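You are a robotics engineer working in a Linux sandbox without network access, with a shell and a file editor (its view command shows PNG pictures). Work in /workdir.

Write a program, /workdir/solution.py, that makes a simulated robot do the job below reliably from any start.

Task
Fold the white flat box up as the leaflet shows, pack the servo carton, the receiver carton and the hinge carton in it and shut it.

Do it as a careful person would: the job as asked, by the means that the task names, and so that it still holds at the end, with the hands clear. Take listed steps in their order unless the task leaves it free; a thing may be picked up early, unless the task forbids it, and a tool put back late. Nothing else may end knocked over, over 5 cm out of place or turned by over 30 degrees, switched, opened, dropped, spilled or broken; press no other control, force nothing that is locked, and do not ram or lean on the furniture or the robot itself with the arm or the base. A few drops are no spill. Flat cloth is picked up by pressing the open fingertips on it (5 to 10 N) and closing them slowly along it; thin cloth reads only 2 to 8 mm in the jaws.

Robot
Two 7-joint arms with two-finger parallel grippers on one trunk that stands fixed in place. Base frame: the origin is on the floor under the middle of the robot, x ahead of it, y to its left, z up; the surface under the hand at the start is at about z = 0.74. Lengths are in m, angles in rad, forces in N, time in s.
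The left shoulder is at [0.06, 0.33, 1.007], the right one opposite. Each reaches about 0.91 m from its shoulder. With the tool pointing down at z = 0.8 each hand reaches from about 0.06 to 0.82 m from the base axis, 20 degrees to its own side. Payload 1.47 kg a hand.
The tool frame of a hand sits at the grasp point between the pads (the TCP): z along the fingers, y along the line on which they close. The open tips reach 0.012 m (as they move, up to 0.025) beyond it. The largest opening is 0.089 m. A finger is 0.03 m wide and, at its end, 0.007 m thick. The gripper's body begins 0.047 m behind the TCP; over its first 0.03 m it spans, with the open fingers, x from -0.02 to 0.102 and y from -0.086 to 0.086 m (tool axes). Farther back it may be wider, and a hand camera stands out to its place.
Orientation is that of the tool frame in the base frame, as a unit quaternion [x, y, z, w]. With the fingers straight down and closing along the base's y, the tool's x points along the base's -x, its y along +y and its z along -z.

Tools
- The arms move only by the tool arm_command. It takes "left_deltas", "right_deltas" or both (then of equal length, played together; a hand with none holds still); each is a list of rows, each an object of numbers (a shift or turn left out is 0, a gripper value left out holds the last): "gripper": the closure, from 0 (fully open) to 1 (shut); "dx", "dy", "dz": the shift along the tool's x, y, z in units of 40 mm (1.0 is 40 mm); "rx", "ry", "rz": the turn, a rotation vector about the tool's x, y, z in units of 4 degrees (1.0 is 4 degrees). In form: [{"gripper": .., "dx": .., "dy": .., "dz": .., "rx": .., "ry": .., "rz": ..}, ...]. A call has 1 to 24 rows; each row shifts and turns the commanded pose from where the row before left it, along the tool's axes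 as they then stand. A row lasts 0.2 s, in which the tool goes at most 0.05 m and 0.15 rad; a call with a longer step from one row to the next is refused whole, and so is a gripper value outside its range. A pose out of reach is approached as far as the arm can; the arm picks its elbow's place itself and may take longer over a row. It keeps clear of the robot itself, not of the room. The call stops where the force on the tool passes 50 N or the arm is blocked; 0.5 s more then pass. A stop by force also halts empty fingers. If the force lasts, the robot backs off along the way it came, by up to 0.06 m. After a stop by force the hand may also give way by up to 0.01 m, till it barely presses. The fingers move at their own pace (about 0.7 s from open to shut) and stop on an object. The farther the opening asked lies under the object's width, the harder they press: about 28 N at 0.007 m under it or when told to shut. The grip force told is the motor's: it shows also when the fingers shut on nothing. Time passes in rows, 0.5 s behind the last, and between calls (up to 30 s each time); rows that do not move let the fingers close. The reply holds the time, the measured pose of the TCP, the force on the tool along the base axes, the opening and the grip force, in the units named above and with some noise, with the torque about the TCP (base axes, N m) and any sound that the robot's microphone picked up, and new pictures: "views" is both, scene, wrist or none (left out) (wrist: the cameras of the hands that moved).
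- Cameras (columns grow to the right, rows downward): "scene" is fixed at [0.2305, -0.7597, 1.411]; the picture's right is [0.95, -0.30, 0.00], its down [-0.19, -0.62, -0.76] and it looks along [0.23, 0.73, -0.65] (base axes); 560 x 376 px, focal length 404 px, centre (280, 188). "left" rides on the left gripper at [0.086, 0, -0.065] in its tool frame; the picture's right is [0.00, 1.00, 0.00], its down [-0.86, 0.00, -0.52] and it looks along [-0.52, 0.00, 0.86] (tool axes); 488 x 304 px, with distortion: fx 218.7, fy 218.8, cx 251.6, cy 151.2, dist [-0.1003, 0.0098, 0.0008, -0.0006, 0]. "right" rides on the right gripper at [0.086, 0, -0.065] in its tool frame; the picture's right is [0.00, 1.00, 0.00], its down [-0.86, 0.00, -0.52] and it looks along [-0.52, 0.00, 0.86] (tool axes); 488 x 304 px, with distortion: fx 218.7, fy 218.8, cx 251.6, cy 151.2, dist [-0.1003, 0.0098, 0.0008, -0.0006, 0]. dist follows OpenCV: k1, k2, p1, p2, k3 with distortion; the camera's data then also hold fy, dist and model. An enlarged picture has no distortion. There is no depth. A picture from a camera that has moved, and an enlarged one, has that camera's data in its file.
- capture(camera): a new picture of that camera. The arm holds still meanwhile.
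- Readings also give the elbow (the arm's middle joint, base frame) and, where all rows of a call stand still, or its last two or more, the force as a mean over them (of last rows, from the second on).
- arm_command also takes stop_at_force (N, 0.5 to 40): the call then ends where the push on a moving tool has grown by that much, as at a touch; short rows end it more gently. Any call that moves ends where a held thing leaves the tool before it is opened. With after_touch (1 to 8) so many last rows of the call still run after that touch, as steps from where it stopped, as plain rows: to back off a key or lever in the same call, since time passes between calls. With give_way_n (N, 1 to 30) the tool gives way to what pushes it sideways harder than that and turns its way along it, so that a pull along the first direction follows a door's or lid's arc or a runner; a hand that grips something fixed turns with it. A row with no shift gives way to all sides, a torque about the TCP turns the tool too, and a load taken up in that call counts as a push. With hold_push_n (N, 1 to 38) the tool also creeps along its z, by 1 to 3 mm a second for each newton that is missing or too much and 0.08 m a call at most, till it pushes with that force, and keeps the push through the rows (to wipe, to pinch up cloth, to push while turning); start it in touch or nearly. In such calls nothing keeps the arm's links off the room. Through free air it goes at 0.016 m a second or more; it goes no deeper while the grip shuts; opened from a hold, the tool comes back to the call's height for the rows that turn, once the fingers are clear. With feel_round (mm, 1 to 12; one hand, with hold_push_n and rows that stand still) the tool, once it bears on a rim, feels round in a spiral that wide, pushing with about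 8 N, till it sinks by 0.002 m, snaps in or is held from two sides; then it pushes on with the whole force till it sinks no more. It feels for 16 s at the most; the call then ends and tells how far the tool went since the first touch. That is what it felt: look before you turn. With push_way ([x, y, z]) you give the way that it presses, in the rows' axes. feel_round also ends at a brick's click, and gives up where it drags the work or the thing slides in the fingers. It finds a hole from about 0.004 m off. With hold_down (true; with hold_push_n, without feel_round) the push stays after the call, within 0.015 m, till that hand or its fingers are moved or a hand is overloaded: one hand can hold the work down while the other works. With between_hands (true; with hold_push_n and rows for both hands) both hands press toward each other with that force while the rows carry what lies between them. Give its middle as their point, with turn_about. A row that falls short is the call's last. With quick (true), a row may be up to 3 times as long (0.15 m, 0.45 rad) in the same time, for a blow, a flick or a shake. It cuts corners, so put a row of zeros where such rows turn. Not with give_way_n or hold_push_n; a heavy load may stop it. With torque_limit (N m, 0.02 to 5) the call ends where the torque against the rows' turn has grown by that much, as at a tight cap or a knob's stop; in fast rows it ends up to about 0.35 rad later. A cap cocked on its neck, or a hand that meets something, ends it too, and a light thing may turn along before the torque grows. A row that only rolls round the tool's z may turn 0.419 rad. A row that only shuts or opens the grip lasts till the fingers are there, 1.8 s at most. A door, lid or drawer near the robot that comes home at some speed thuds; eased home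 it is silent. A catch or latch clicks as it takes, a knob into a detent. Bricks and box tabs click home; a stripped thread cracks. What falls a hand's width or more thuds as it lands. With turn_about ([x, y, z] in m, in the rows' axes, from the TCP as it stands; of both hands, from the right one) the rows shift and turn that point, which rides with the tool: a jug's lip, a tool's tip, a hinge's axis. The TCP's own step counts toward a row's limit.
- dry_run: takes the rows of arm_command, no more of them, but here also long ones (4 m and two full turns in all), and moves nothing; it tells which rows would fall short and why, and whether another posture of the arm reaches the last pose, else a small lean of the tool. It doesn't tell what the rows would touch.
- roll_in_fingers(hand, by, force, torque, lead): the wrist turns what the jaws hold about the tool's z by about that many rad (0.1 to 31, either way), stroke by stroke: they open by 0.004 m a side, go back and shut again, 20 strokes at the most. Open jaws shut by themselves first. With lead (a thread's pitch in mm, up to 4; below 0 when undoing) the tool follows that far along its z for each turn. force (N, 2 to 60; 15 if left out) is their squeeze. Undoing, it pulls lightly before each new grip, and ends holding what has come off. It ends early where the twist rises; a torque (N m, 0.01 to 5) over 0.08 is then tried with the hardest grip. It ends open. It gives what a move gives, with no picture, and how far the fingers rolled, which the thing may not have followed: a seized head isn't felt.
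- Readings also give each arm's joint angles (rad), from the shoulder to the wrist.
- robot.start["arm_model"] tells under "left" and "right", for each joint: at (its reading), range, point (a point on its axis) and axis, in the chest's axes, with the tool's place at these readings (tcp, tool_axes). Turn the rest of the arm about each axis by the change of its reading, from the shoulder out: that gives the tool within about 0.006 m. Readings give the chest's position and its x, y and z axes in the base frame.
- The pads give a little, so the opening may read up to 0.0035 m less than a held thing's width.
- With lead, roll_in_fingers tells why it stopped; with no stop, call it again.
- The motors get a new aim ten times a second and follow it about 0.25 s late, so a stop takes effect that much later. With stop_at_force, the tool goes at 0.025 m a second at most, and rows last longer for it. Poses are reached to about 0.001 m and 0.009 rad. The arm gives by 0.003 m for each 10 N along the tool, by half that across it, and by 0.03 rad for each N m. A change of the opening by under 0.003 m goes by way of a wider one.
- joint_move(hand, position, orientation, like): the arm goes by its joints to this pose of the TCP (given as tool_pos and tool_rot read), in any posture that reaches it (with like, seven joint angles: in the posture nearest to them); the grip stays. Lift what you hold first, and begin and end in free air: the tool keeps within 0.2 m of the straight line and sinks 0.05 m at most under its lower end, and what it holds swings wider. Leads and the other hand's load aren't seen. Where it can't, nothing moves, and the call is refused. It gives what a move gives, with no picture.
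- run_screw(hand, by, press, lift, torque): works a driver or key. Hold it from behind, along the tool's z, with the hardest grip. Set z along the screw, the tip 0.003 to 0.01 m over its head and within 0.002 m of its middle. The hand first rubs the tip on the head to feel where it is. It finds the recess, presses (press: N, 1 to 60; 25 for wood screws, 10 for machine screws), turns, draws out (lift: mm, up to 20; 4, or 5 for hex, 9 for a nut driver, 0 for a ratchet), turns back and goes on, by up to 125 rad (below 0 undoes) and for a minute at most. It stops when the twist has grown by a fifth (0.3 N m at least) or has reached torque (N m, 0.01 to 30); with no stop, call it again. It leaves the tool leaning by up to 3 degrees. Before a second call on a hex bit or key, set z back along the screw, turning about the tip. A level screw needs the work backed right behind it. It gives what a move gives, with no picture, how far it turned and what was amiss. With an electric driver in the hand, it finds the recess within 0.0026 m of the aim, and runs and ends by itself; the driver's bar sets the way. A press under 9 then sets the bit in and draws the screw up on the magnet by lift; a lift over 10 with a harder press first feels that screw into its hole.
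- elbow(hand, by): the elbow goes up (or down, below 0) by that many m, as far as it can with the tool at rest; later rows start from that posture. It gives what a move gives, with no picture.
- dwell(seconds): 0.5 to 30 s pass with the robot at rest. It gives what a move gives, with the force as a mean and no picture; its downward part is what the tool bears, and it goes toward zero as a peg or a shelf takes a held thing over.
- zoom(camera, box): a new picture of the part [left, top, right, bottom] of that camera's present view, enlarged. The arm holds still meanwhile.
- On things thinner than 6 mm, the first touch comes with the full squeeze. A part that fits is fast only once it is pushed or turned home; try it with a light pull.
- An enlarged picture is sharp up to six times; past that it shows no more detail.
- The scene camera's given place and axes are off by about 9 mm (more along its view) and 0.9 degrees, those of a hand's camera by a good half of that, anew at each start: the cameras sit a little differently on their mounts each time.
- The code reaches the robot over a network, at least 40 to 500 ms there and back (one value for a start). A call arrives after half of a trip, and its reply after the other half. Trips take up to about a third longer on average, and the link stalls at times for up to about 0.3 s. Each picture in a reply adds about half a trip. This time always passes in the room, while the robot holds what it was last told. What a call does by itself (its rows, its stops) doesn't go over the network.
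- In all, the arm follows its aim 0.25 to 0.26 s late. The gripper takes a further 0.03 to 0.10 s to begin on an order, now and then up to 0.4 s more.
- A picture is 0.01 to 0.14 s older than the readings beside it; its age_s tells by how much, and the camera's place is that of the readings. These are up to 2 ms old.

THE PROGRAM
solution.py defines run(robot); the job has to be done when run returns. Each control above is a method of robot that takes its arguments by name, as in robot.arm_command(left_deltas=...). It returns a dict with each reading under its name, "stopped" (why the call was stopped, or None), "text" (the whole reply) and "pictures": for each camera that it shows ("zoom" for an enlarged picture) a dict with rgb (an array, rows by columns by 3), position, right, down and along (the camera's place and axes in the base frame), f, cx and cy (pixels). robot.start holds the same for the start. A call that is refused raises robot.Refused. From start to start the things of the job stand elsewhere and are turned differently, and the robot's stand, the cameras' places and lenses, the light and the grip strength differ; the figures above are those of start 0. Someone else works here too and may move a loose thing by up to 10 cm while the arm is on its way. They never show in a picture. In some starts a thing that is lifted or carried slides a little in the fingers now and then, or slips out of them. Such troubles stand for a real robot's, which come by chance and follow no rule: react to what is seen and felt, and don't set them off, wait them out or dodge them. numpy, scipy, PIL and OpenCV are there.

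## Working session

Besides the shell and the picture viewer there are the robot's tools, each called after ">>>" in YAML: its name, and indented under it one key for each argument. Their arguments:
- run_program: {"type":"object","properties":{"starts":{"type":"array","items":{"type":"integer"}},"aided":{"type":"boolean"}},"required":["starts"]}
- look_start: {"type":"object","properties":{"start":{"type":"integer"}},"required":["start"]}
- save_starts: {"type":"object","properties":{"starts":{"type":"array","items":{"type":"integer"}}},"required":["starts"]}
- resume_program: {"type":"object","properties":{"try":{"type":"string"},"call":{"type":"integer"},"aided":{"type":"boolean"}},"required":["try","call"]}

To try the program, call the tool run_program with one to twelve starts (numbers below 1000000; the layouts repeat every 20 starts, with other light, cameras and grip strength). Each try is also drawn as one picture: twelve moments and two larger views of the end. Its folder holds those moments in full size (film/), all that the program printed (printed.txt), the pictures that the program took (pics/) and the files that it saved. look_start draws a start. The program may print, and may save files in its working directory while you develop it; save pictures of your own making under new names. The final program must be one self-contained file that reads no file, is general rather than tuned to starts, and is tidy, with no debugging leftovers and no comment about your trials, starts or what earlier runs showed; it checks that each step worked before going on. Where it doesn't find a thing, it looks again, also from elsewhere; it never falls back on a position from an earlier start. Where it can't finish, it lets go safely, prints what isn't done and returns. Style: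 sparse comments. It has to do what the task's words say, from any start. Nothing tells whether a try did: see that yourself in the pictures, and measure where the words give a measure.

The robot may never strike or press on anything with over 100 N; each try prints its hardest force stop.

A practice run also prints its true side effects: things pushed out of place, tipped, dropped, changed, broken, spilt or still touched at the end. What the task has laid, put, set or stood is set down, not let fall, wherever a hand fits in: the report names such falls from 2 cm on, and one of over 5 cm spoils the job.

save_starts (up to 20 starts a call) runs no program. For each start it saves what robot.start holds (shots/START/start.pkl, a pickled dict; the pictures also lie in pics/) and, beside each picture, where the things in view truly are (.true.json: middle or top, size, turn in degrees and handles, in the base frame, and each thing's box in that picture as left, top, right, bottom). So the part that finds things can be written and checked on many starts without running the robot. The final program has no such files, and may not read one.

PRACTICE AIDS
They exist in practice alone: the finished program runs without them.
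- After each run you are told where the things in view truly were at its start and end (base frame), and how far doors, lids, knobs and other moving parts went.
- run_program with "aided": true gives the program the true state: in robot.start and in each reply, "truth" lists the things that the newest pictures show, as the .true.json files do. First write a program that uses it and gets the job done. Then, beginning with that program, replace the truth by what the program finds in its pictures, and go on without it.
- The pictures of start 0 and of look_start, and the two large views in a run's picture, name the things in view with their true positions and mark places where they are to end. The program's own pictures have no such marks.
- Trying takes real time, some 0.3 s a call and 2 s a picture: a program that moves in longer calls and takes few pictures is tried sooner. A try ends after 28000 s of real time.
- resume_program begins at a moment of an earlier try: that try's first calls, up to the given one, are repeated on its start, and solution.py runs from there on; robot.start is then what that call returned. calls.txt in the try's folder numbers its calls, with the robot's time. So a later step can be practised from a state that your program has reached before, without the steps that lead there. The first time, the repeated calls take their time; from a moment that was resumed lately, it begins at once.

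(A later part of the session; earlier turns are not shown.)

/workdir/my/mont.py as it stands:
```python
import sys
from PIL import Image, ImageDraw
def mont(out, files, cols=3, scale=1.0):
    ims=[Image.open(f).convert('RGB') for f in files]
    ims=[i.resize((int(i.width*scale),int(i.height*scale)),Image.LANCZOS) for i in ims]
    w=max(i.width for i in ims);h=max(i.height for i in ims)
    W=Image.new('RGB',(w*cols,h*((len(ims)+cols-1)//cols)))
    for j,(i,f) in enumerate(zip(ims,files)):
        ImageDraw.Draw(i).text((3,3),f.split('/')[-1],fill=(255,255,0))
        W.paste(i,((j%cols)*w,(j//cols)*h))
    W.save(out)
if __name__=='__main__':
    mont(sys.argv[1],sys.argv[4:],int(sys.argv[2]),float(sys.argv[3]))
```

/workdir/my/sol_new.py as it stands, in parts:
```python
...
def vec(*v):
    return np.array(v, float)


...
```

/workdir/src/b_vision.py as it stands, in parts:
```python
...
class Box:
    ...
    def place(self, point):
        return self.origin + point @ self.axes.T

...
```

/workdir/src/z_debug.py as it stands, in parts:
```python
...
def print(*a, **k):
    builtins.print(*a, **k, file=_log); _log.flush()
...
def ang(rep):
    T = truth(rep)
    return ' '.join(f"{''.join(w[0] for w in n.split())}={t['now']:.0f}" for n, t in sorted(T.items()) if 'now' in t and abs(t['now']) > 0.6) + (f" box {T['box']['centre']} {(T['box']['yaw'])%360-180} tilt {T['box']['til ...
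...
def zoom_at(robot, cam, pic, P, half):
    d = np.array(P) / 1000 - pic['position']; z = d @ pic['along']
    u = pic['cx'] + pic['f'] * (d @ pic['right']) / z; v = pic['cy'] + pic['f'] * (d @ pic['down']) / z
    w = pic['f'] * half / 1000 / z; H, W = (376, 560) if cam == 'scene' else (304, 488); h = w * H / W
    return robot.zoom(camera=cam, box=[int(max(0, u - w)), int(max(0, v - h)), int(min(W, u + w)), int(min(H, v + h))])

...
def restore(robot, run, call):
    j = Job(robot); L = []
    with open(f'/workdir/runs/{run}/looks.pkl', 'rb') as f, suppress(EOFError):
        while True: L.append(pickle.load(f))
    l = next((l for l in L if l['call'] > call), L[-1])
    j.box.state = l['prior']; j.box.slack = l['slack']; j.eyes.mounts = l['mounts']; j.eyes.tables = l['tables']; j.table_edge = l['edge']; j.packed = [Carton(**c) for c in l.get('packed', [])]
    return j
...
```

```bash
cd /workdir && sed -n 96,135p runs/075_start2916/log.txt | cut -c1-220; echo ------; grep -n -E "STAGE" runs/075_start2813/log.txt | head -3; awk '/STAGE DONE/{n++} n==2' runs/075_start2813/log.txt | cut -c1-200 | sed -n 14,60p
```

```text
[114] _att2:5 STAGE DONE 
[117] park:2 jump l 
[119] hover:2 jump r 
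[120] look:1 look 22 
   FIT fold_front/hold q0.99 [439.4 -75.1   0.1] err [-1.6 -0.1  0.1] ls~87(+0) rs~86(+1) lfe~-38(-0) lbe~86(-0) rfe~-29(-0) rbe~88(+0)
[122] hold:6  r (0.3,-23.1,9.8) g71 F(-1.1,0.5,10.8) 
[123] hold:6  r (-0.0,-23.1,9.7) g72 F(-2.5,2.4,23.3) 
[124] hold:6  r (-0.5,-23.2,9.5) g72 F(-0.9,1.2,25.0) 
[126] overbend:2 jump l 
[128] overbend:5  l (62.5,49.3,8.8) g0 F(-0.3,0.5,-0.0) lfe=152 ls=89
[133] hover:2 jump l lfe=88 ls=88
[134] look:1 look 23 
   FIT fold_front/fold_ear/inspect q0.95 [440.1 -74.7   0. ] err [-0.9  0.3  0. ] ls~88(-0) rs~86(+1) lfe~88(-0) rfe~-29(-0)
[136] overbend:2 jump l 
[138] overbend:5  l (-62.6,48.2,9.6) g0 F(0.4,0.2,0.0) rfe=153 rs=86
[143] hover:2 jump l rfe=88
[144] look:1 look 24 
   FIT fold_front/fold_ear/inspect q0.95 [440.5 -75.3   0.2] err [-0.5 -0.3  0.2] ls~88(+0) rs~86(+0) lfe~87(-1) rfe~88(-0)
[146] get_under:3 jump l 
[147] look:1 look 25 
   FIT fold_front/get_under q0.90 [440.6 -74.4   0.2] err [-0.4  0.6  0.2] ls~88(+0) rs~85(-1) lfe~89(+1) rfe~89(+1)
[149] catch_edge:10  l (-0.5,177.6,3.3) g40 F(-1.2,1.2,3.2) 
[150] catch_edge:18  l (0.2,165.7,4.0) g42 F(0.7,11.8,0.6) box=441,-79,1
[151] catch_edge:28  l (0.4,146.9,43.5) g42 F(-2.4,13.0,9.6) iw=31 wt=18 box=441,-80,1
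[153] look:1 look 26 fw=1 iw=11 wt=4
   FIT fold_front/get_under q0.82 [440.8 -79.    0.5] err [-0.2  1.  -0.5] iw~19(+8) ls~89(+1) rs~86(-0) rfe~90(+2)
[155] raise_panel:17  l (0.2,97.6,40.3) g41 F(0.4,4.2,1.7) fw=9 iw=40 wt=79
[156] raise_panel:23  l (0.1,94.3,37.7) g41 F(0.8,3.8,1.3) fw=8 iw=38 wt=88
[161] hover:2 jump l fw=1 iw=19 wt=50
[162] look:1 look 27 
   FIT fold_front/inspect q0.94 [441.1 -80.4   0.6] err [ 0.1 -0.4 -0.4] iw~73(+54) ls~88(-0) rs~85(-1) lfe~87(-1) rfe~88(+0)
[164] hover:2 jump l 
[165] look:1 look 28 
   FIT fold_front/roll_front q0.83 [440.9 -80.2   0.5] err [-0.1 -0.2 -0.5] iw~74(+55) ls~88(-0) rs~86(-0) lfe~86(-2) rfe~88(-0)
[169] roll_front:15  l (0.1,107.9,77.5) g3 F(0.4,0.6,-6.6) bw=1 fw=58 iw=10 wt=31 box=441,-78,1 tilt=1
[170] roll_front:16  l (-0.0,132.2,56.3) g89 F(0.2,-0.3,-0.2) bw=0 fw=27 iw=17 wt=45 box=442,-78,1 tilt=0
[171] look:1 look 29 
   FIT fold_front/roll_front q0.90 [441.  -78.3   0.6] err [-1.  -0.3 -0.4] fw~27(+0) iw~64(+47) rs~86(-0) lfe~87(-1) rfe~88(-0)
[172] roll_front:25  l (19.5,57.7,84.6) g89 F(0.9,2.4,-1.4) fw=85 lfe=89 rfe=89
[173] roll_front:27  l (20.4,72.7,67.3) g45 F(-0.1,1.1,2.5) fw=79 rfe=88 wt=56
------
22:[19] _att2:5 STAGE DONE 
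82:[104] _att2:5 STAGE DONE 
147:[191] _att2:5 STAGE DONE 
[127] overbend:5  l (-61.9,49.0,10.0) g0 F(0.6,0.4,0.1) rfe=152 rs=87
[132] hover:2 jump l rfe=88 rs=85
[133] look:1 look 23 
   FIT fold_front/fold_ear/inspect q0.90 [ 448.3 -129.8    0.9] err [ 0.3 -0.8 -0.1] ls~86(+0) rs~86(+1) lfe~86(-1) rfe~87(-1)
[135] get_under:3 jump l 
[136] look:1 look 24 
   FIT fold_front/get_under q0.91 [ 448.5 -128.9    0.9] err [ 0.5  0.1 -0.1] ls~86(+0) rs~85(-0) lfe~88(+1) rfe~89(+1)
[138] catch_edge:10  l (-0.2,177.3,3.7) g40 F(-0.4,0.5,2.4) 
[139] catch_edge:18  l (0.4,167.8,3.6) g42 F(0.4,12.9,1.9) rbe=87 box=449,-132,1
[140] catch_edge:28  l (1.0,147.7,43.5) g42 F(-3.6,13.4,10.1) iw=36 wt=14 box=449,-133,1
[142] look:1 look 25 fw=1 iw=14 wt=1 box=449,-134,1
   FIT fold_front/get_under q0.85 [ 449.3 -133.4    1. ] err [0.3 0.6 0. ] iw~18(+4) rs~84(-1) rfe~89(+1)
[144] raise_panel:17  l (0.6,96.8,39.3) g41 F(-0.2,4.3,1.2) fw=10 iw=110 wt=16
[145] raise_panel:23  l (0.5,96.0,38.5) g41 F(0.0,4.1,1.2) fw=9 iw=113 wt=15
[150] hover:2 jump l fw=1 iw=65 wt=4 box=450,-134,1
[151] look:1 look 26 
   FIT fold_front/inspect q0.96 [ 450.1 -134.3    1. ] err [ 0.1 -0.3 -0. ] iw~70(+5) ls~86(+0) rs~85(-0) lfe~86(-1) rfe~87(-1)
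[153] hover:2 jump l 
[154] look:1 look 27 
   FIT fold_front/roll_front q0.82 [ 449.8 -133.8    0.8] err [-0.2  0.2 -0.2] iw~71(+6) ls~86(+0) rs~85(-0) lfe~86(-1) rfe~88(-0)
[158] roll_front:15  l (-0.4,108.0,76.8) g3 F(0.6,2.2,-2.7) fw=60 iw=38 wt=2 box=450,-133,1
[159] roll_front:16  l (-1.0,131.0,56.9) g88 F(0.1,-0.1,-0.2) fw=28 iw=61 wt=4
[160] look:1 look 28 
   FIT fold_front/roll_front q0.97 [ 449.8 -133.9    1.1] err [-0.2 -0.9  0.1] fw~28(+0) iw~64(+3) rs~85(+0) lfe~87(-0) rfe~87(-1)
[161] roll_front:25  l (20.1,57.9,84.8) g89 F(-0.5,2.3,-0.3) fw=85 lfe=89 rfe=89
[162] roll_front:27  l (20.2,73.1,67.1) g44 F(0.6,2.3,0.4) 
[163] roll_front:27  l (19.7,63.8,51.6) g44 F(-0.3,0.8,2.0) fw=88 iw=97 wt=9
[164] roll_front:29  l (19.8,63.4,40.7) g44 F(-0.9,0.7,1.8) iw=109 wt=10
   NOTE 165 ['stopped in row 4 (left hand): the held thing left the tool; the commanded pose is now the measured one']
[165] roll_front:29 SMALLGAP 70.7->70.0 iw=116
   NOTE 166 ['stopped in row 3 (left hand): the held thing left the tool; the commanded pose is now the measured one']
[166] roll_front:29 SMALLGAP 36.0->35.0 fw=89 iw=120 lfe=90 wt=11
[166] roll_front:29 SMALLGAP 70.7->70.0 
[169] roll_front:29  l (20.3,67.2,32.5) g36 F(-0.7,-0.6,2.9) iw=121 rfe=90 rs=86
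[170] roll_front:29  l (20.8,70.2,29.3) g27 F(-1.4,-0.2,6.7) fw=90 iw=128 wt=16
[171] roll_front:29  l (20.9,71.6,25.9) g24 F(-2.6,1.6,12.8) iw=127 wt=24
[172] roll_front:29  l (21.2,74.0,23.3) g20 F(-0.2,-3.0,7.2) iw=126 ls=87 rs=87 wt=34
[173] latch_front:3  l (21.1,79.0,20.1) g11 F(0.2,-0.6,5.5) fw=91 iw=124 wt=53
[174] latch_front:4  l (20.1,77.9,19.5) g20 F(0.7,-2.5,1.9) fw=90 iw=121 ls=88 rs=88 wt=46
[175] latch_front:5  l (-10.2,77.4,30.8) g20 F(0.7,-3.2,0.5) iw=123 wt=42
[176] latch_front:6  l (-10.4,78.4,29.1) g12 F(-0.4,-1.7,3.1) wt=52
[177] latch_front:7  l (-9.7,79.2,20.5) g10 F(-0.6,-0.9,15.3) iw=120 wt=58
[178] latch_front:7  l (-10.0,79.4,19.4) g10 F(-0.7,0.1,23.7) iw=118 wt=61
   NOTE 181 ['heard: click, click']
[181] press_top:5  r (67.9,76.6,57.0) g0 F(-0.7,0.1,8.6) bw=-1 iw=99 ls=89 rs=89 wt=81 tilt=1
[182] press_top:5  r (68.1,76.4,55.8) g0 F(-0.8,0.2,21.0) iw=93 wt=87
[183] press_top:5  r (68.0,76.4,55.5) g0 F(-2.3,-1.1,26.1) iw=91 wt=90
```

```bash
cd /workdir && cat src/b_vision.py
```

```text
# Size; hue, its leeway and the depth of colour.
CARTONS = {"servo": ((56, 36, 20), (20, 9, 0.2)),
           "receiver": ((58, 36, 18), (179, 20, 0.1)),
           "hinge": ((52, 32, 18), (276, 20, 0.1))}


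def lattice(xs, ys):
    return np.array([(x, y, 0) for y in ys for x in xs], float)


def mirrored(*half):
    return [*half, *[(-x, y) for x, y in half[::-1]]]


def cut_pattern():
    """For each panel: its parent, the heading and distance of its crease, and its flat outline."""
    panels = {
        "floor": (None, 0, 0, mirrored((96.5, -81.7), (96.5, 81.7))),
        "front": ("floor", 90, 81.7, mirrored((97.8, 81.7), (97.8, 134.7))),
        "top": ("front", 90, 134.7, mirrored((93.5, 134.7), (93.5, 141.4))),
        "inner": ("top", 90, 141.4, mirrored((93.5, 141.4), (91, 192), (70, 192), (68, 195), (35, 195), (33, 192))),
        "back": ("floor", -90, 81.7, mirrored((97, -134.5), (97, -81.7))),
        "lid": ("back", -90, 134.5, mirrored((92.6, -287.4), (92.6, -134.5))),
        "flap": ("lid", -90, 287.4, mirrored((76, -331.7), (88, -287.4)))}
    side = np.array([(96.5, -78.3), (149.8, -78.3), (149.8, 78.3), (96.5, 78.3)])
    ear = np.array([(99.3, 78.3), (148, 78.3), (148, 118), (137.5, 138), (99.3, 138)])
    wing = np.array([(92.6, -282.2), (137.5, -264.2), (137.5, -190.5), (128, -172.3), (119, -158.7), (110, -149.2),
                     (101, -143.4), (92.6, -141.5)])
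    for sx in (-1, 1):
        panels["side", sx] = ("floor", 90 - 90 * sx, 96.5, (side * (sx, 1))[::sx])
        panels["wing", sx] = ("lid", 90 - 90 * sx, 92.6, (wing * (sx, 1))[::sx])
        for sy in (-1, 1):
            panels["ear", sx, sy] = (("side", sx), 90 * sy, 78.3, (ear * (sx, sy))[::sx * sy])
    return panels


class Box:
    """Where the box lies, and how far each crease is bent."""

    def __init__(self):
        self.panels = cut_pattern()
        self.origin, self.yaw = vec(0, 0, TABLE), 0.0
        self.bend = dict.fromkeys(self.panels, 0.0)
        self.slack = dict.fromkeys(self.panels, 0.2)
        self.sheet = np.full((1400, 1400), 255, np.uint8)
        rim = []
        for k, (*_, outline) in enumerate(self.panels.values()):
            corners = np.c_[outline, np.zeros(len(outline))]
            cv2.fillPoly(self.sheet, [np.round(2 * corners[:, :2] + 700).astype(np.int32)], k)
            for a, b in zip(corners, np.roll(corners, -1, 0)):
                length = np.linalg.norm(b - a)
                n = int(length / 5)
                rim += [(k, a + (b - a) * (i + 0.5) / n, np.cross(b - a, Z) / length) for i in range(n)]
        self.owner, self.rim, self.outward = map(np.array, zip(*rim))
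        self.cut = self.panel_at(self.rim + self.outward) == 255

    @property
    def axes(self):
        return turn(Z, self.yaw)

    def place(self, point):
        return self.origin + point @ self.axes.T

    def local(self, point):
        return (point - self.origin) @ self.axes

    def room(self, points):
        """How far inside the walls the points are."""
        return np.min(vec(96.5, 78) - np.abs(self.local(points)[..., :2]), -1)

    def expect(self, panel, bend, slack=12.0):
        self.bend[panel], self.slack[panel] = bend, slack

    def panel_at(self, flat):
        cell = np.clip(np.round(2 * flat[:, :2] + 700), 0, 1399).astype(int)
        return self.sheet[cell[:, 1], cell[:, 0]]

    @property
    def state(self):
        return np.r_[self.origin[:2], self.yaw, list(self.bend.values())]

    @state.setter
    def state(self, values):
        self.origin, self.yaw = vec(*values[:2], TABLE), values[2]
        self.bend = dict(zip(self.panels, values[3:]))

    def frames(self, state):
        """The rotations and shifts that take the panels from the flat pattern into the room."""
        frames = {"floor": (turn(Z, state[2]), vec(*state[:2], TABLE + 1.5))}
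        for (name, (parent, out, distance, _)), bend in zip(self.panels.items(), state[3:]):
            if parent:
                axes, shift = frames[parent]
                bent = axes @ turn(heading(out - 90), bend)
                frames[name] = bent, shift + (axes - bent) @ heading(out) * distance
        return [np.array(part) for part in zip(*frames.values())]

    def in_room(self, state, owner, flat):
        axes, shift = (part[owner] for part in self.frames(state))
        return np.einsum("nij,nj->ni", axes, flat) + shift

    def nearest_card(self, eye, points):
        """How far toward each rim point, as a fraction, a ray first meets another panel."""
        nearest = np.full(len(points), np.inf)
        for k, (axes, shift) in enumerate(zip(*self.frames(self.state))):
            start, rays = (eye - shift) @ axes, (points - eye) @ axes
            share = -start[2] / (rays[:, 2] + 1e-9)
            hit = (self.panel_at(start + share[:, None] * rays) == k) & (share > 0) & (self.owner != k)
            nearest[hit] = np.minimum(nearest, share)[hit]
        return nearest

    def edges(self, eye):
        """What shows from there: the outline against the table, and raised cut edges seen face on.

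        Gives each point's panel, its flat place, the direction across the edge and its kind."""
        axes = self.frames(self.state)[0][self.owner]
        points = self.in_room(self.state, self.owner, self.rim)
        sight = np.einsum("nji,nj->ni", axes, points - eye)
        ahead = np.sum(sight * self.outward, 1)
        across = (self.outward * sight[:, 2:] - Z * ahead[:, None]) * np.sign(sight[:, 2:])
        across /= np.linalg.norm(across, axis=1, keepdims=True) + 1e-9
        aside = np.einsum("nij,nj->ni", axes, across)
        outline = np.all([np.isinf(self.nearest_card(eye, points + d * aside)) for d in (1.0, 3.5, 7.0)], 0)
        ridge = (self.cut & (ahead < 0) & (np.abs(across[:, 2]) > 0.65) & (points[:, 2] > TABLE + 10)
                 & (self.nearest_card(eye, points) > 0.997))
        brink = self.rim + 1.5 * np.where(self.cut[:, None], Z * np.sign(across), across)
        index = np.r_[np.flatnonzero(outline), np.flatnonzero(ridge)]
        return (self.owner[index], np.vstack([brink[outline], self.rim[ridge]]), aside[index],
                np.arange(len(index)) >= outline.sum())


class Carton:
    def __init__(self, centre, yaw, size):
        self.centre, self.yaw, self.size = centre, yaw, size

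    @property
    def foot(self):
        return self.centre - self.size[2] / 2 * Z

    def corners(self):
        signs = np.array(list(np.ndindex(2, 2, 2))) - 0.5
        return self.centre + (signs * self.size) @ turn(Z, self.yaw).T

    def opening(self, camera):
        """How wide the fingers open for it with the camera on this heading."""
        return np.clip(np.ptp(self.corners() @ heading(camera + 90)) + 20, 54, OPEN)

    def distances(self, points):
        beyond = np.abs((points - self.centre) @ turn(Z, self.yaw)) - vec(*self.size) / 2
        return np.linalg.norm(np.maximum(beyond[:, :2], 0), axis=1)

    def is_like(self, other):
        return np.linalg.norm((self.centre - other.centre)[:2]) < 12 and abs(sin(self.yaw - other.yaw)) < 0.25


class View:
    """A picture from a hand's camera. Card is warmer in colour than the table, however it is lit."""

    def __init__(self, hand, picture, mount, table=None):
        self.hand, self.picture, self.mount = hand, picture, mount
        self.position = 1000 * vec(*picture["position"])
        self.axes = np.array([picture[key] for key in ("right", "down", "along")], float).T
        rgb = cv2.GaussianBlur(np.asarray(picture["rgb"], "f4"), (0, 0), 0.8) + 2
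        warmth, light = np.log(rgb[..., 0] / rgb[..., 2]), rgb.max(2)
        if table is None:
            lit = light > 0.4 * np.percentile(light, 90)
            level = np.percentile(warmth[lit], 10)
            for _ in range(4):
                near = lit & (np.abs(warmth - level) < 0.045)
                level = np.median(warmth[near])
            table = np.median(rgb[near] / light[near, None], 0) * np.median(light[near])
        self.table = table
        warmth -= np.log(table[0] / table[2])
        self.warmth = np.where(light > 248, np.maximum(warmth, 0.15), warmth)
        self.light = light / table.max()
        self.hue, self.saturation, _ = cv2.split(cv2.cvtColor(rgb / table, cv2.COLOR_RGB2HSV))

    @property
    def eye(self):
        return self.position + self.axes @ self.mount[:3]

    def project(self, points, mount=None):
        mount, lens = self.mount if mount is None else mount, self.picture
        local = ((points - self.position) @ self.axes - mount[:3]) @ turn(mount[3:], 1)
        depth = np.maximum(local[..., 2], 1)
        x, y = local[..., 0] / depth, local[..., 1] / depth
        k1, k2, p1, p2, k3 = lens.get("dist", np.zeros(5))
        r2 = x * x + y * y
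        gain = 1 + r2 * (k1 + r2 * (k2 + r2 * k3)) + 2 * (p1 * y + p2 * x)
        return np.stack([lens["cx"] + lens["f"] * (x * gain + p2 * r2),
                         lens["cy"] + lens.get("fy", lens["f"]) * (y * gain + p1 * r2)], -1)

    def ground(self, pixel, z):
        """The point at this height that shows at the pixel."""
        sight = self.axes @ vec(pixel[0] - self.picture["cx"], pixel[1] - self.picture["cy"], self.picture["f"])
        guess = self.eye + sight * (z - self.eye[2]) / min(sight[2], -30)
        return vec(*least_squares(lambda p: self.project(vec(*p, z)) - pixel, guess[:2]).x, z)

    def depth(self, hue, leeway):
        """How deeply each pixel has this hue. Glare makes a colour pale but bright."""
        return (self.saturation * np.clip(self.light / 1.5, 0.45, 1)
                * (np.abs(self.hue - hue) < leeway) * (self.light > 0.2))

    def end_shift(self, carton, way, hue, leeway, palest):
        """How far the carton's end on this side lies from where it should."""
        end = carton.foot + way * np.ptp(carton.corners() @ way) / 2
        return 50 * self.share(self.depth(hue, leeway) > palest, end + np.outer(np.arange(-25, 25), way)) - 25

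    def patches(self, hue, leeway, palest):
        """The convex outlines of the patches of one colour, also of those that a band of glare splits."""
        depth = self.depth(hue, leeway)
        deep, pale = depth > palest + 0.12, depth > palest
        for mask, bridge in (deep, 5), (pale, 5), (pale | (self.light > 1.4), 5), (pale, 25):
            mask = cv2.morphologyEx(cv2.medianBlur(mask.astype("u1"), 3), cv2.MORPH_CLOSE, np.ones((bridge, bridge)))
            for contour in cv2.findContours(mask, cv2.RETR_EXTERNAL, cv2.CHAIN_APPROX_SIMPLE)[0]:
                hull = cv2.convexHull(contour)[:, 0]
                if cv2.contourArea(hull) < 80 or hull.min() < 2 or np.any(hull.max(0) + 3 > mask.shape[::-1]):
                    continue
                outlines = ((k * hull + (1 - k) * hull.mean(0)).astype("i4") for k in (0.6, 1.15, 1.5))
                core, body, halo = (cv2.fillConvexPoly(0 * mask, outline, 1) > 0 for outline in outlines)
                light, saturation = self.light[core], self.saturation[core]
                hole = (light < 0.5 * np.percentile(light, 70)) & (saturation < 0.8 * np.percentile(saturation, 70))
                wood = (np.abs(self.hue - hue) < 20) & (self.saturation > 0.3) & (self.light > 0.25)
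                if (hole.mean() < 0.015 and wood[halo & ~body].mean() < 0.25
                        and np.all(np.percentile(depth[body], (75, 97)) > (palest, palest + 0.08))):
                    yield hull

    @staticmethod
    def sample(image, pixels):
        return cv2.remap(image, np.clip(pixels, -9, 9999).astype("f4"), None, cv2.INTER_LINEAR, borderValue=np.nan)

    def share(self, mask, points):
        """The share of the points that show within the mask."""
        return np.nan_to_num(self.sample(mask.astype("f4"), self.project(points[None]))).mean()

    def search(self, pixels, normals, ridge, reach):
        """How far along each normal the edge really lies, and whether the place is open to view."""
        offsets = np.arange(-reach - 5, reach + 6)
        lines = pixels[:, None] + offsets[:, None] * normals[:, None]
        along = normals[:, None, ::-1] * (1, -1)
        warmth, light = (np.mean([self.sample(image, lines + d * along) for d in (-1.5, 0, 1.5)], 0)
                         for image in (self.warmth, self.light))

        def at(values, d):
            return values[:, 4 + d:values.shape[1] - 4 + d]

        glow = warmth * light
        step = (at(glow, -1) - at(glow, 1)) / at(light, -3)
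        is_step = ((at(warmth, -3) > at(warmth, 3) + 0.06) & (at(warmth, 3) < 0.11) & (at(warmth, -3) > 0.07)
                   & (at(warmth, 3) > -0.1) & (at(light, -4) > 0.45))
        crest = at(warmth, 0) - np.maximum(at(warmth, -4), at(warmth, 4))
        is_crest = (crest > 0.04) & (at(warmth, 0) > 0.2) & (np.minimum(at(light, -4), at(light, 4)) > 0.3)
        shape = np.where(ridge[:, None], at(warmth, 0), at(glow, -1) - at(glow, 1))
        strength = np.where(ridge[:, None], crest * is_crest, step * is_step)[:, 1:-1]
        before, here, after = shape[:, :-2], shape[:, 1:-1], shape[:, 2:]
        with np.errstate(all="ignore"):
            place = offsets[5:-5] + 0.5 * (before - after) / (before - 2 * here + after)
        peak = (here > before) & (here >= after) & (strength > 0.015)
        score = np.where(peak, np.minimum(strength, 0.1) / (1 + (2 * offsets[5:-5] / reach) ** 2), 0)
        best = np.arange(len(pixels)), score.argmax(1)
        return np.where(score[best] > 0, place[best], np.nan), light[:, reach + 1:reach + 10].min(1) > 0.42


class Eyes:
    """Keeps the box's model in line with what the hands' cameras show, and finds the cartons."""

    def __init__(self, robot, box):
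        self.robot, self.box = robot, box
        self.mounts = {hand: np.zeros(6) for hand in HANDS}
        self.tables, self.doubt = {}, {}

    def view(self, hand, picture):
        view = View(hand, picture, self.mounts[hand], self.tables.get(hand))
        self.tables[hand] = view.table
        return view

    def look(self, hand):
        return self.view(hand, self.robot.capture(camera=hand)["pictures"][hand])

    def scan(self, view):
        """Tries the box's outline at every place and turn in front of the robot."""
        box = self.box
        box.origin, box.yaw = TABLE * Z, 0.0
        owner, flat, aside, ridge = box.edges(view.eye)
        points, aside = (box.in_room(box.state, owner, flat) - box.origin)[~ridge][::4], aside[~ridge][::4]
        card = cv2.blur(((view.warmth > 0.07) & (view.light > 0.55)).astype("f4"), (3, 3))
        grid = box.origin + lattice(range(260, 640, 10), range(-380, 140, 10))[:, None]
        best = -np.inf, box.origin, box.yaw
        for yaw in range(-45, 46, 3):
            inside, outside = (view.sample(card, view.project(grid + (points + d * aside) @ turn(Z, yaw).T))
                               for d in (-8, 8))
            score = np.nansum(inside * (1 - outside), 1)
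            if score.max() > best[0]:
                best = score.max(), grid[score.argmax(), 0], yaw
        _, box.origin, box.yaw = best

    def track(self, view, panel=None, drift=5.0):
        """Fits the box, trying other bends of the panel if need be. False if the box is not there."""
        box, before = self.box, self.box.state
        best = self.fit([view], drift) + 0.03, box.state, self.doubt
        if panel and self.doubt[panel] > 3:
            for bend in range(0, 121, 20):
                box.state = before
                box.bend[panel] = bend
                best = max(best, (self.fit([view], drift), box.state, self.doubt), key=lambda fit: fit[0])
        share, box.state, self.doubt = best
        if share < 0.48:
            box.state = before
            return False
        for name in box.panels:
            if self.doubt[name] < 3:
                box.slack[name] = min(box.slack[name], 4.0)
        return True

    def fit(self, views, drift=5.0, calibrate=False):
        """Fits the box, and if asked the cameras' mounts. Gives the share of its edges that were found."""
        box, n = self.box, len(self.box.state)
        prior = np.r_[box.state, np.zeros(12)]
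        play = calibrate * vec(5, 5, 8, 0.6, 0.6, 0.6)
        spread = np.r_[drift, drift, drift / 3, list(box.slack.values()), play, play]
        free, values = np.flatnonzero(spread > 0.25), np.r_[box.state, *self.mounts.values()]

        def misses(values):
            mounts = dict(zip(HANDS, values[n:].reshape(2, 6)))
            return np.vstack([(view.project(box.in_room(values[:n], *model), mounts[view.hand]) - target) * normal
                              for view, model, target, normal in matches]).sum(1)

        for reach in (26, 18, 12, 7, 4, 4):
            matches, open_to_view = [], []
            for view in views:
                owner, flat, aside, ridge = box.edges(view.eye)
                spots = box.in_room(values[:n], owner, flat)
                pixels = view.project(spots)
                along = view.project(spots + np.cross(aside, spots - view.eye) / 300) - pixels
                normals = along[:, ::-1] * (-1, 1) / (np.linalg.norm(along, axis=1, keepdims=True) + 1e-9)
                offset, clear = view.search(pixels, normals, ridge, reach)
                seen, target = np.isfinite(offset), pixels + offset[:, None] * normals
                matches.append((view, (owner[seen], flat[seen]), target[seen], normals[seen]))
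                open_to_view.append(seen | clear)
                view.debug = pixels, normals, offset, clear, ridge, owner, flat, spots
            miss = misses(values)
            slopes = np.stack([(misses(values + 0.01 * np.eye(len(values))[k]) - miss) / 0.01 for k in free], 1)
            change, stiff = np.zeros(len(free)), np.diag(spread[free] ** -2.0)
            for width in np.geomspace(reach / 2, max(reach / 6, 0.8), 6):
                weight = 0.25 / (1 + ((miss + slopes @ change) / width) ** 2) ** 2
                normal = slopes.T @ (weight[:, None] * slopes) + stiff
                change = np.linalg.solve(normal, stiff @ (prior - values)[free] - slopes.T @ (weight * miss))
            values[free] += change
            box.state = values[:n]
            for hand, mount in zip(HANDS, values[n:].reshape(2, 6)):
                self.mounts[hand][:] = mount
        spread[free] = np.sqrt(np.diag(np.linalg.inv(normal)))
        self.doubt = dict(zip(["x", "y", "yaw", *box.panels], spread))
        found = np.sum(np.abs(miss + slopes @ change) < 2)
        return found / max(np.concatenate(open_to_view).sum(), 40)

    def match_carton(self, view, hull, size):
        """The carton, lying on the face given by its size, whose outline is most like the hull, and the misfit."""
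        def carton(p):
            return Carton(vec(*p[:2], middle[2]), p[2], size)

        def misses(p):
            return (view.project(carton(p).corners()) @ ways).max(0) - (hull @ ways).max(0)

        ways = np.array([heading(a)[:2] for a in range(0, 360, 15)]).T
        middle = view.ground(hull.mean(0), TABLE + size[2] / 2)
        middle[2] += 3 * (self.box.room(middle) > 0)
        yaw = min(range(0, 180, 15), key=lambda yaw: np.ptp(misses((*middle[:2], yaw)).reshape(2, -1).sum(0)))
        best = least_squares(misses, (*middle[:2], yaw), loss="soft_l1", max_nfev=15)
        return np.sqrt(np.mean(best.fun ** 2)) * np.linalg.norm(middle - view.eye) / view.picture["f"], carton(best.x)

    def find_carton(self, view, name, before=None):
        """The carton, flat or on its side. In doubt it lies as it did before, or else flat."""
        (length, width, height), colour = CARTONS[name]
        sizes, fits = ((length, width, height), (length, height, width)), [(np.inf, None)]
        for hull, size in product(view.patches(*colour), sizes):
            misfit, carton = self.match_carton(view, hull, size)
            misfit += 1.5 * (size != (before.size if before else sizes[0]))
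            # One that has fallen by a wall may lean on it, or be partly hidden.
            if misfit < (9 if self.box.room(carton.centre) > -50 else 5):
                fits.append((misfit, carton))
        return min(fits, key=lambda fit: fit[0])[1]

    @staticmethod
    def table_edge(views):
        """How far ahead the dark floor gives way to the table."""
        xs = np.arange(120, 360, 4)
        grid = lattice(xs, range(-400, 500, 10)).reshape(-1, len(xs), 3) + TABLE * Z
        votes = 0
        for view in views:
            floor, table = (view.sample(view.light, view.project(grid + d * X)) for d in (2, 18))
            votes += np.sum((floor < 0.7) & (np.abs(table - 1) < 0.2), 0)
        return xs[np.convolve(votes, np.ones(4), "same").argmax()]
```

```bash
cd /workdir && for d in runs/04[4-9]_* runs/05[0-7]_* runs/059_* runs/06[0-2]_* runs/06[5-9]_* runs/07*; do [ -f $d/log.txt ] || continue; a=$(grep -E "catch_edge:[0-9]+ +l " $d/log.txt | grep "iw=" | sed -E 's/^\[[0-9]+\] catch_edge:[0-9]+ +l //' | cut -c1-70 | head -1); b=$(grep -E "raise_panel:[0-9]+ +l " $d/log.txt | grep -oE "(iw|wt)=[0-9]+" | head -2 | tr '\n' ' '); c=$(grep -E "catch_edge:(1[5-9]|2[0-2]) +l " $d/log.txt | tail -1 | sed -E 's/^\[[0-9]+\] catch_edge:[0-9]+ +l //' | cut -c1-42); [ -n "$a" ] && echo "$(basename $d) | $c | $a | $b"; done; ls runs/075_start2916/pics | grep scene
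```

```text
044_start1 | (0.4,166.9,3.4) g43 F(0.6,12.4,1.4) box=40 | (0.6,146.3,44.6) g43 F(-0.2,12.3,9.3) iw=35 wt=16 box=404,-109,1 | iw=109 wt=16 
044_start2 | (1.0,167.4,3.3) g43 F(0.9,13.9,2.7) box=42 | (1.4,148.2,43.1) g44 F(-2.3,15.0,11.4) iw=37 rs=86 wt=12 box=423,-156, | iw=109 wt=14 
045_start10 | (-0.7,167.3,3.4) g42 F(1.0,13.3,2.0) box=4 | (0.0,148.3,41.8) g43 F(-2.2,15.4,11.1) iw=33 wt=14 box=423,-44,1 | iw=106 wt=15 
045_start5 | (1.1,167.4,3.4) g43 F(-0.1,14.2,2.3) rfe=8 | (1.3,145.7,44.3) g43 F(-3.3,14.2,12.0) iw=42 wt=11 box=421,-154,1 | iw=115 wt=12 
045_start7 | (1.8,167.5,3.4) g43 F(1.8,13.8,3.0) box=42 | (2.0,146.8,44.2) g44 F(-2.4,13.9,11.1) iw=39 wt=12 box=421,-202,1 | iw=111 wt=14 
045_start8 | (0.1,166.8,3.6) g42 F(0.8,13.1,1.1) box=40 | (0.6,146.6,44.5) g43 F(-4.2,13.6,11.0) iw=36 wt=14 box=405,-119,0 | iw=108 wt=16 
050_start11 | (0.4,167.2,3.4) g43 F(0.7,13.3,0.5) box=40 | (0.7,146.9,43.9) g43 F(-2.9,14.2,11.5) iw=40 wt=11 | iw=114 wt=12 
050_start13 | (1.6,166.5,3.4) g43 F(-0.3,13.6,1.4) box=4 | (1.4,145.7,45.1) g43 F(-2.4,13.1,10.6) iw=38 wt=15 box=441,-133,1 | iw=109 wt=17 
050_start14 | (0.9,167.5,3.4) g42 F(1.3,14.2,1.7) box=40 | (1.4,146.2,44.6) g43 F(-4.5,15.1,13.4) iw=43 wt=10 box=403,-128,1 | iw=113 wt=12 
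050_start15 | (1.9,167.9,3.3) g42 F(0.9,13.9,0.3) box=40 | (2.3,146.4,45.2) g43 F(-3.5,14.0,12.5) iw=42 wt=12 box=404,-169,0 | iw=110 wt=14 
050_start2 | (1.5,166.9,3.4) g43 F(0.2,12.9,1.7) box=44 | (1.6,147.6,43.9) g43 F(-3.2,13.7,10.2) iw=34 wt=16 box=442,-158,0 | iw=106 wt=17 
050_start4 | (0.8,167.7,3.5) g42 F(-1.0,11.4,1.6) box=4 | (1.4,145.6,45.3) g42 F(-2.9,12.2,9.6) iw=39 wt=14 box=404,-304,0 | iw=109 wt=15 
051_start0 | (1.3,167.0,3.6) g42 F(0.5,11.4,0.6) box=49 | (1.8,147.1,43.9) g43 F(-2.5,12.2,8.6) iw=33 wt=17 box=491,-145,0 | iw=107 wt=17 
051_start16 | (0.4,166.3,3.7) g42 F(0.1,12.6,0.5) box=43 | (0.5,147.8,43.0) g42 F(-3.3,13.8,10.6) iw=35 wt=14 | iw=110 wt=16 
051_start17 | (2.2,168.0,3.3) g42 F(-0.8,15.0,2.4) box=4 | (2.3,146.4,45.1) g42 F(-3.5,13.7,11.9) iw=42 wt=12 box=442,-188,1 | iw=111 wt=14 
051_start18 | (0.6,167.8,3.4) g42 F(-0.8,13.4,2.8) box=4 | (1.0,147.0,44.0) g42 F(-2.8,14.0,10.5) iw=38 wt=13 box=436,-154,0 | iw=109 wt=15 
051_start19 | (0.6,166.6,3.5) g42 F(0.1,14.0,1.3) box=43 | (0.9,145.4,45.0) g43 F(-3.0,13.5,11.5) iw=40 rbe=88 wt=13 box=438,-93, | iw=109 wt=15 
051_start9 | (1.3,168.0,3.4) g43 F(-0.7,13.8,2.5) box=4 | (1.8,146.2,45.2) g43 F(-3.9,13.7,11.5) iw=40 wt=13 box=436,-177,1 | iw=110 wt=15 
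055_start20 | (1.3,167.6,3.7) g42 F(-0.6,11.6,0.3) box=4 | (1.5,146.9,45.2) g42 F(-2.9,12.4,9.6) iw=36 wt=16 | iw=103 wt=17 
055_start23 | (0.8,165.9,4.4) g42 F(-0.0,11.2,0.1) box=4 | (1.1,147.0,43.8) g43 F(-2.5,12.5,8.5) iw=31 wt=18 | iw=104 wt=19 
055_start26 | (1.7,167.6,4.2) g42 F(-0.2,12.1,0.3) box=4 | (1.5,147.6,45.1) g43 F(-2.1,12.3,9.0) iw=32 wt=20 | iw=103 wt=21 
055_start27 | (0.5,166.7,3.7) g43 F(1.1,12.3,0.4) box=44 | (2.0,147.1,44.2) g43 F(-3.4,12.2,8.9) iw=32 wt=18 box=442,-198,1 | iw=104 wt=20 
055_start32 | (0.6,168.1,3.4) g43 F(0.3,14.7,2.7) box=40 | (0.5,147.2,44.5) g43 F(-2.9,14.1,12.7) iw=42 wt=10 box=404,-126,2 | iw=112 wt=12 
055_start39 | (1.1,167.1,3.4) g42 F(-0.2,14.2,1.6) box=4 | (1.2,146.2,44.6) g42 F(-3.9,14.3,12.0) iw=40 wt=12 box=439,-93,0 | iw=112 wt=14 
069_start1115 | (0.6,168.9,3.3) g44 F(-0.2,15.7,2.0)  | (0.6,145.1,46.8) g44 F(-5.0,14.2,15.0) iw=49 wt=8 | iw=110 wt=12 
069_start1418 | (2.0,169.2,3.4) g43 F(-0.4,16.6,2.3)  | (2.1,145.6,46.8) g43 F(-2.3,12.8,13.0) iw=48 wt=9 box=443,-151,2 | iw=109 wt=13 
069_start1603 | (0.7,169.7,3.5) g43 F(0.1,15.2,0.6)  | (1.1,148.3,45.0) g43 F(-4.8,14.1,12.8) iw=43 wt=10 box=489,-60,0 | iw=110 wt=12 
069_start2108 | (-0.1,169.4,3.4) g43 F(1.0,16.4,0.8) box=4 | (0.3,146.7,45.5) g43 F(-3.3,14.1,13.7) iw=45 wt=9 box=406,-116,1 | iw=111 wt=12 
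071_start1418 | (0.7,167.0,3.4) g42 F(-1.3,14.2,2.1) box=4 | (1.0,147.3,43.7) g42 F(-2.9,13.9,10.9) iw=38 wt=13 | 
071_start1603 | (0.1,166.6,3.8) g43 F(0.5,12.5,0.5)  | (0.6,148.1,43.5) g43 F(-3.4,13.1,8.8) iw=32 wt=16 | iw=106 wt=17 
071_start2108 | (1.2,166.7,3.4) g43 F(1.1,13.7,1.7) box=40 | (1.6,146.3,44.1) g43 F(-4.1,13.8,11.3) iw=40 wt=12 box=408,-118,1 | iw=112 wt=12 
075_start2501 | (-0.5,167.4,3.5) g42 F(-0.2,13.5,0.3) box= | (-0.1,147.2,43.7) g43 F(-1.9,14.2,10.8) iw=37 wt=13 box=420,-109,3 | iw=110 wt=15 
075_start2605 | (0.9,166.8,3.4) g42 F(1.2,14.2,2.0) box=44 | (1.7,146.3,44.3) g43 F(-2.2,14.1,11.6) iw=39 wt=12 box=450,-155,2 | iw=113 wt=15 
075_start2711 | (0.7,166.9,3.4) g42 F(-0.5,12.7,0.5) rfe=8 | (1.0,146.3,44.5) g42 F(-3.3,13.2,10.5) iw=39 wt=13 | iw=109 wt=14 
075_start2813 | (0.4,167.8,3.6) g42 F(0.4,12.9,1.9) rbe=87 | (1.0,147.7,43.5) g42 F(-3.6,13.4,10.1) iw=36 wt=14 box=449,-133,1 | iw=110 wt=16 
075_start2916 | (0.2,165.7,4.0) g42 F(0.7,11.8,0.6) box=44 | (0.4,146.9,43.5) g42 F(-2.4,13.0,9.6) iw=31 wt=18 box=441,-80,1 | iw=40 wt=79 
075_start3017 | (2.0,166.2,3.5) g43 F(-0.4,13.0,1.6) box=4 | (1.9,145.7,44.7) g43 F(-3.5,13.6,11.1) iw=37 wt=15 | iw=107 wt=16 
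000_scene.json
000_scene.png
224_scene.json
224_scene.png
261_scene.json
261_scene.png
296_scene.json
296_scene.png
346_scene.json
346_scene.png
```

```bash
cd /workdir && cat build.sh && cat > src/r.py <<'EOF'
def run(robot):
    j = restore(robot, '075_start2916', 179); rb = j.rig.robot
    pic = rb.capture(camera='scene')['pictures']['scene']
    zoom_at(rb, 'scene', pic, j.box.place(vec(20, 60, 30)), 110)
    r = rb.capture(camera='left'); r = rb.capture(camera='right')
    builtins.print(ang(r)); builtins.print(robot.start['text'][:900])
EOF
./build.sh
```

```text
#!/bin/bash
cd /workdir
if [ "$1" = final ]; then cat src/a_motion.py src/b_vision.py src/c_job.py | grep -v 'view.debug' > solution.py
else cat src/a_motion.py src/b_vision.py src/c_job.py src/z_debug.py src/r.py > solution.py; fi
python3 -m py_compile solution.py
```

>>> resume_program:
  try: "075_start2916"
  call: 179
  aided: true

```text
start 2916: the program ran to its end; ended at 388 s after 4 calls; force stops 0; side effects: parcel is still touched; parcel inner is still touched; parcel roll is still touched; picture: runs/076_start2916/film.png
truly, at the start (base frame, m): white flat box middle [0.477, -0.026, 0.741], turned 175.0 degrees; servo carton middle [0.322, 0.179, 0.75], turned 142.0 degrees; white flat box inside top [0.477, -0.028, 0.743], turned 175.0 degrees; receiver carton middle [0.459, 0.244, 0.749], turned 15.0 degrees; hinge carton middle [0.577, 0.226, 0.749], turned 74.0 degrees; white flat box back wall middle [0.467, -0.134, 0.741], turned to -0.0 degrees (shut 90.0, open 0.0); white flat box right back ear middle [0.345, -0.122, 0.741], turned to 0.0 degrees (shut 90.0, open 0.0); white flat box right side middle [0.354, -0.015, 0.741], turned to 0.0 degrees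 (shut 90.0, open 0.0); aileron servo middle [0.377, 0.355, 0.756], turned -82.0 degrees; white flat box lid middle [0.458, -0.236, 0.741], turned to 0.0 degrees (shut 90.0, open 0.0); white flat box left back ear middle [0.59, -0.144, 0.741], turned to 0.0 degrees (shut 90.0, open 0.0); wing rib middle [0.533, 0.332, 0.761], turned -90.0 degrees; wing rib middle [0.538, 0.304, 0.761], turned -90.0 degrees; white flat box left side middle [0.6, -0.037, 0.741], turned to 0.0 degrees (shut 90.0, open 0.0); wing rib middle [0.541, 0.36, 0.761], turned -90.0 degrees; wing rib middle [0.535, 0.388, 0.761], turned -90.0 degrees
truly, at the end (base frame, m): white flat box middle [0.442, -0.077, 0.741], turned -179.0 degrees; servo carton middle [0.322, 0.179, 0.75], turned 142.0 degrees; white flat box inside top [0.442, -0.079, 0.743], turned -179.0 degrees; receiver carton middle [0.459, 0.244, 0.749], turned 15.0 degrees; white flat box wall top middle [0.441, 0.002, 0.794], turned to 96.7 degrees (shut 90.0, open 0.0); white flat box inner wall middle [0.441, -0.018, 0.774], turned to 44.9 degrees (shut 90.0, open 0.0); white flat box front wall middle [0.441, 0.005, 0.768], turned to 88.4 degrees (shut 90.0, open 0.0); white flat box left front ear middle [0.508, 0.002, 0.768], turned to 89.5 degrees (shut 90.0, open 0.0); white flat box right back ear middle [0.376, -0.157, 0.768], turned to 88.1 degrees (shut 90.0, open 0.0); white flat box back wall middle [0.443, -0.186, 0.742], turned to 0.2 degrees (shut 90.0, open 0.0); white flat box left back ear middle [0.51, -0.157, 0.768], turned to 86.3 degrees (shut 90.0, open 0.0); white flat box right front ear middle [0.374, 0.0, 0.768], turned to 89.5 degrees (shut 90.0, open 0.0); white flat box right side middle [0.345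, -0.079, 0.768], turned to 90.2 degrees (shut 90.0, open 0.0); white flat box left side middle [0.538, -0.076, 0.768], turned to 90.2 degrees (shut 90.0, open 0.0); white flat box lid middle [0.444, -0.289, 0.742], turned to -0.2 degrees (shut 90.0, open 0.0); white flat box right lid wing middle [0.332, -0.293, 0.742], turned to 0.0 degrees (shut 90.0, open 0.0)
truly, parts that move: white flat box back wall turns from 90 (shut) to 0 (open) degrees: -0 at the start, -0 to 1.3 on the way, 0.2 at the end; white flat box right back ear turns from 90 (shut) to 0 (open) degrees: 0 at the start, -57.5 to 152.8 on the way, 88.1 at the end; white flat box right side turns from 90 (shut) to 0 (open) degrees: 0 at the start, 0 to 154.6 on the way, 90.2 at the end; white flat box lid turns from 90 (shut) to 0 (open) degrees: 0 at the start, -0.2 to 0 on the way, -0.2 at the end; white flat box left back ear turns from 90 (shut) to 0 (open) degrees: 0 at the start, -71.6 to 149.7 on the way, 86.3 at the end; white flat box left side turns from 90 (shut) to 0 (open) degrees: 0 at the start, 0 to 158.9 on the way, 90.2 at the end; white flat box right lid wing turns from 90 (shut) to 0 (open) degrees: 0 at the start, 0 to 0 on the way, 0 at the end; white flat box front wall turns from 90 (shut) to 0 (open) degrees: -0 at the start, -0.1 to 90.5 on the way, 88.4 at the end
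fw=88 iw=45 lbe=86 lfe=90 ls=90 rbe=88 rfe=90 rs=90 wt=97 box [0.442, -0.077, 0.741] 1.0 tilt 0
time_s: 385.8
left_tool_pos: [0.4602, -0.0134, 0.7938]
left_tool_rot: [1.0, 0.002, 0.006, 0.007]
left_wrist_force: [-1.5, -10.3, 14.2]
left_mean force: [-1.19, -10.4, 13.23]
left_moment: [0.0, 0.09, 0.1]
left_finger_gap: 0.0276
left_gripper_force: 20.6
left_joint angles: [0.757, 0.424, -0.052, 2.023, 0.042, 0.677, 0.681]
left_elbow: [0.1843, 0.2166, 1.2485]
right_tool_pos: [0.4393, -0.1083, 0.7644]
right_tool_rot: [0.687, -0.684, -0.165, -0.181]
right_wrist_force: [-0.2, 0.1, 22.9]
right_mean force: [-0.58, 0.57, 23.41]
right_moment: [-0.1, -0.11, -0.06]
right_finger_gap: 0.0722
right_gripper_force: 9.6
right_joint angles: [0.367, 0.262, 0.066, 2.435, 1.141, 0.464, 0.949]
right_elbow: [0.1747, -0.2825, 1.2795]
left joints allow a turn about the tool's z of: [4.363, -2.967]
chest position: [-0.0004, 0.0, 1.007]
chest axes: [[1.0, 0.0, 0.0006], [0.0, 1.0, 0.0001], [-0.0006, -0.0001, 1.0]]
```

```bash
cd /workdir && ls runs/076_start2916/pics && python3 my/mont.py my/m1.png 2 1.4 $(ls runs/076_start2916/pics/*.png | tail -4)
```

```text
217_scene.json
217_scene.png
218_zoom.json
218_zoom.png
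219_left.json
219_left.png
220_right.json
220_right.png
```

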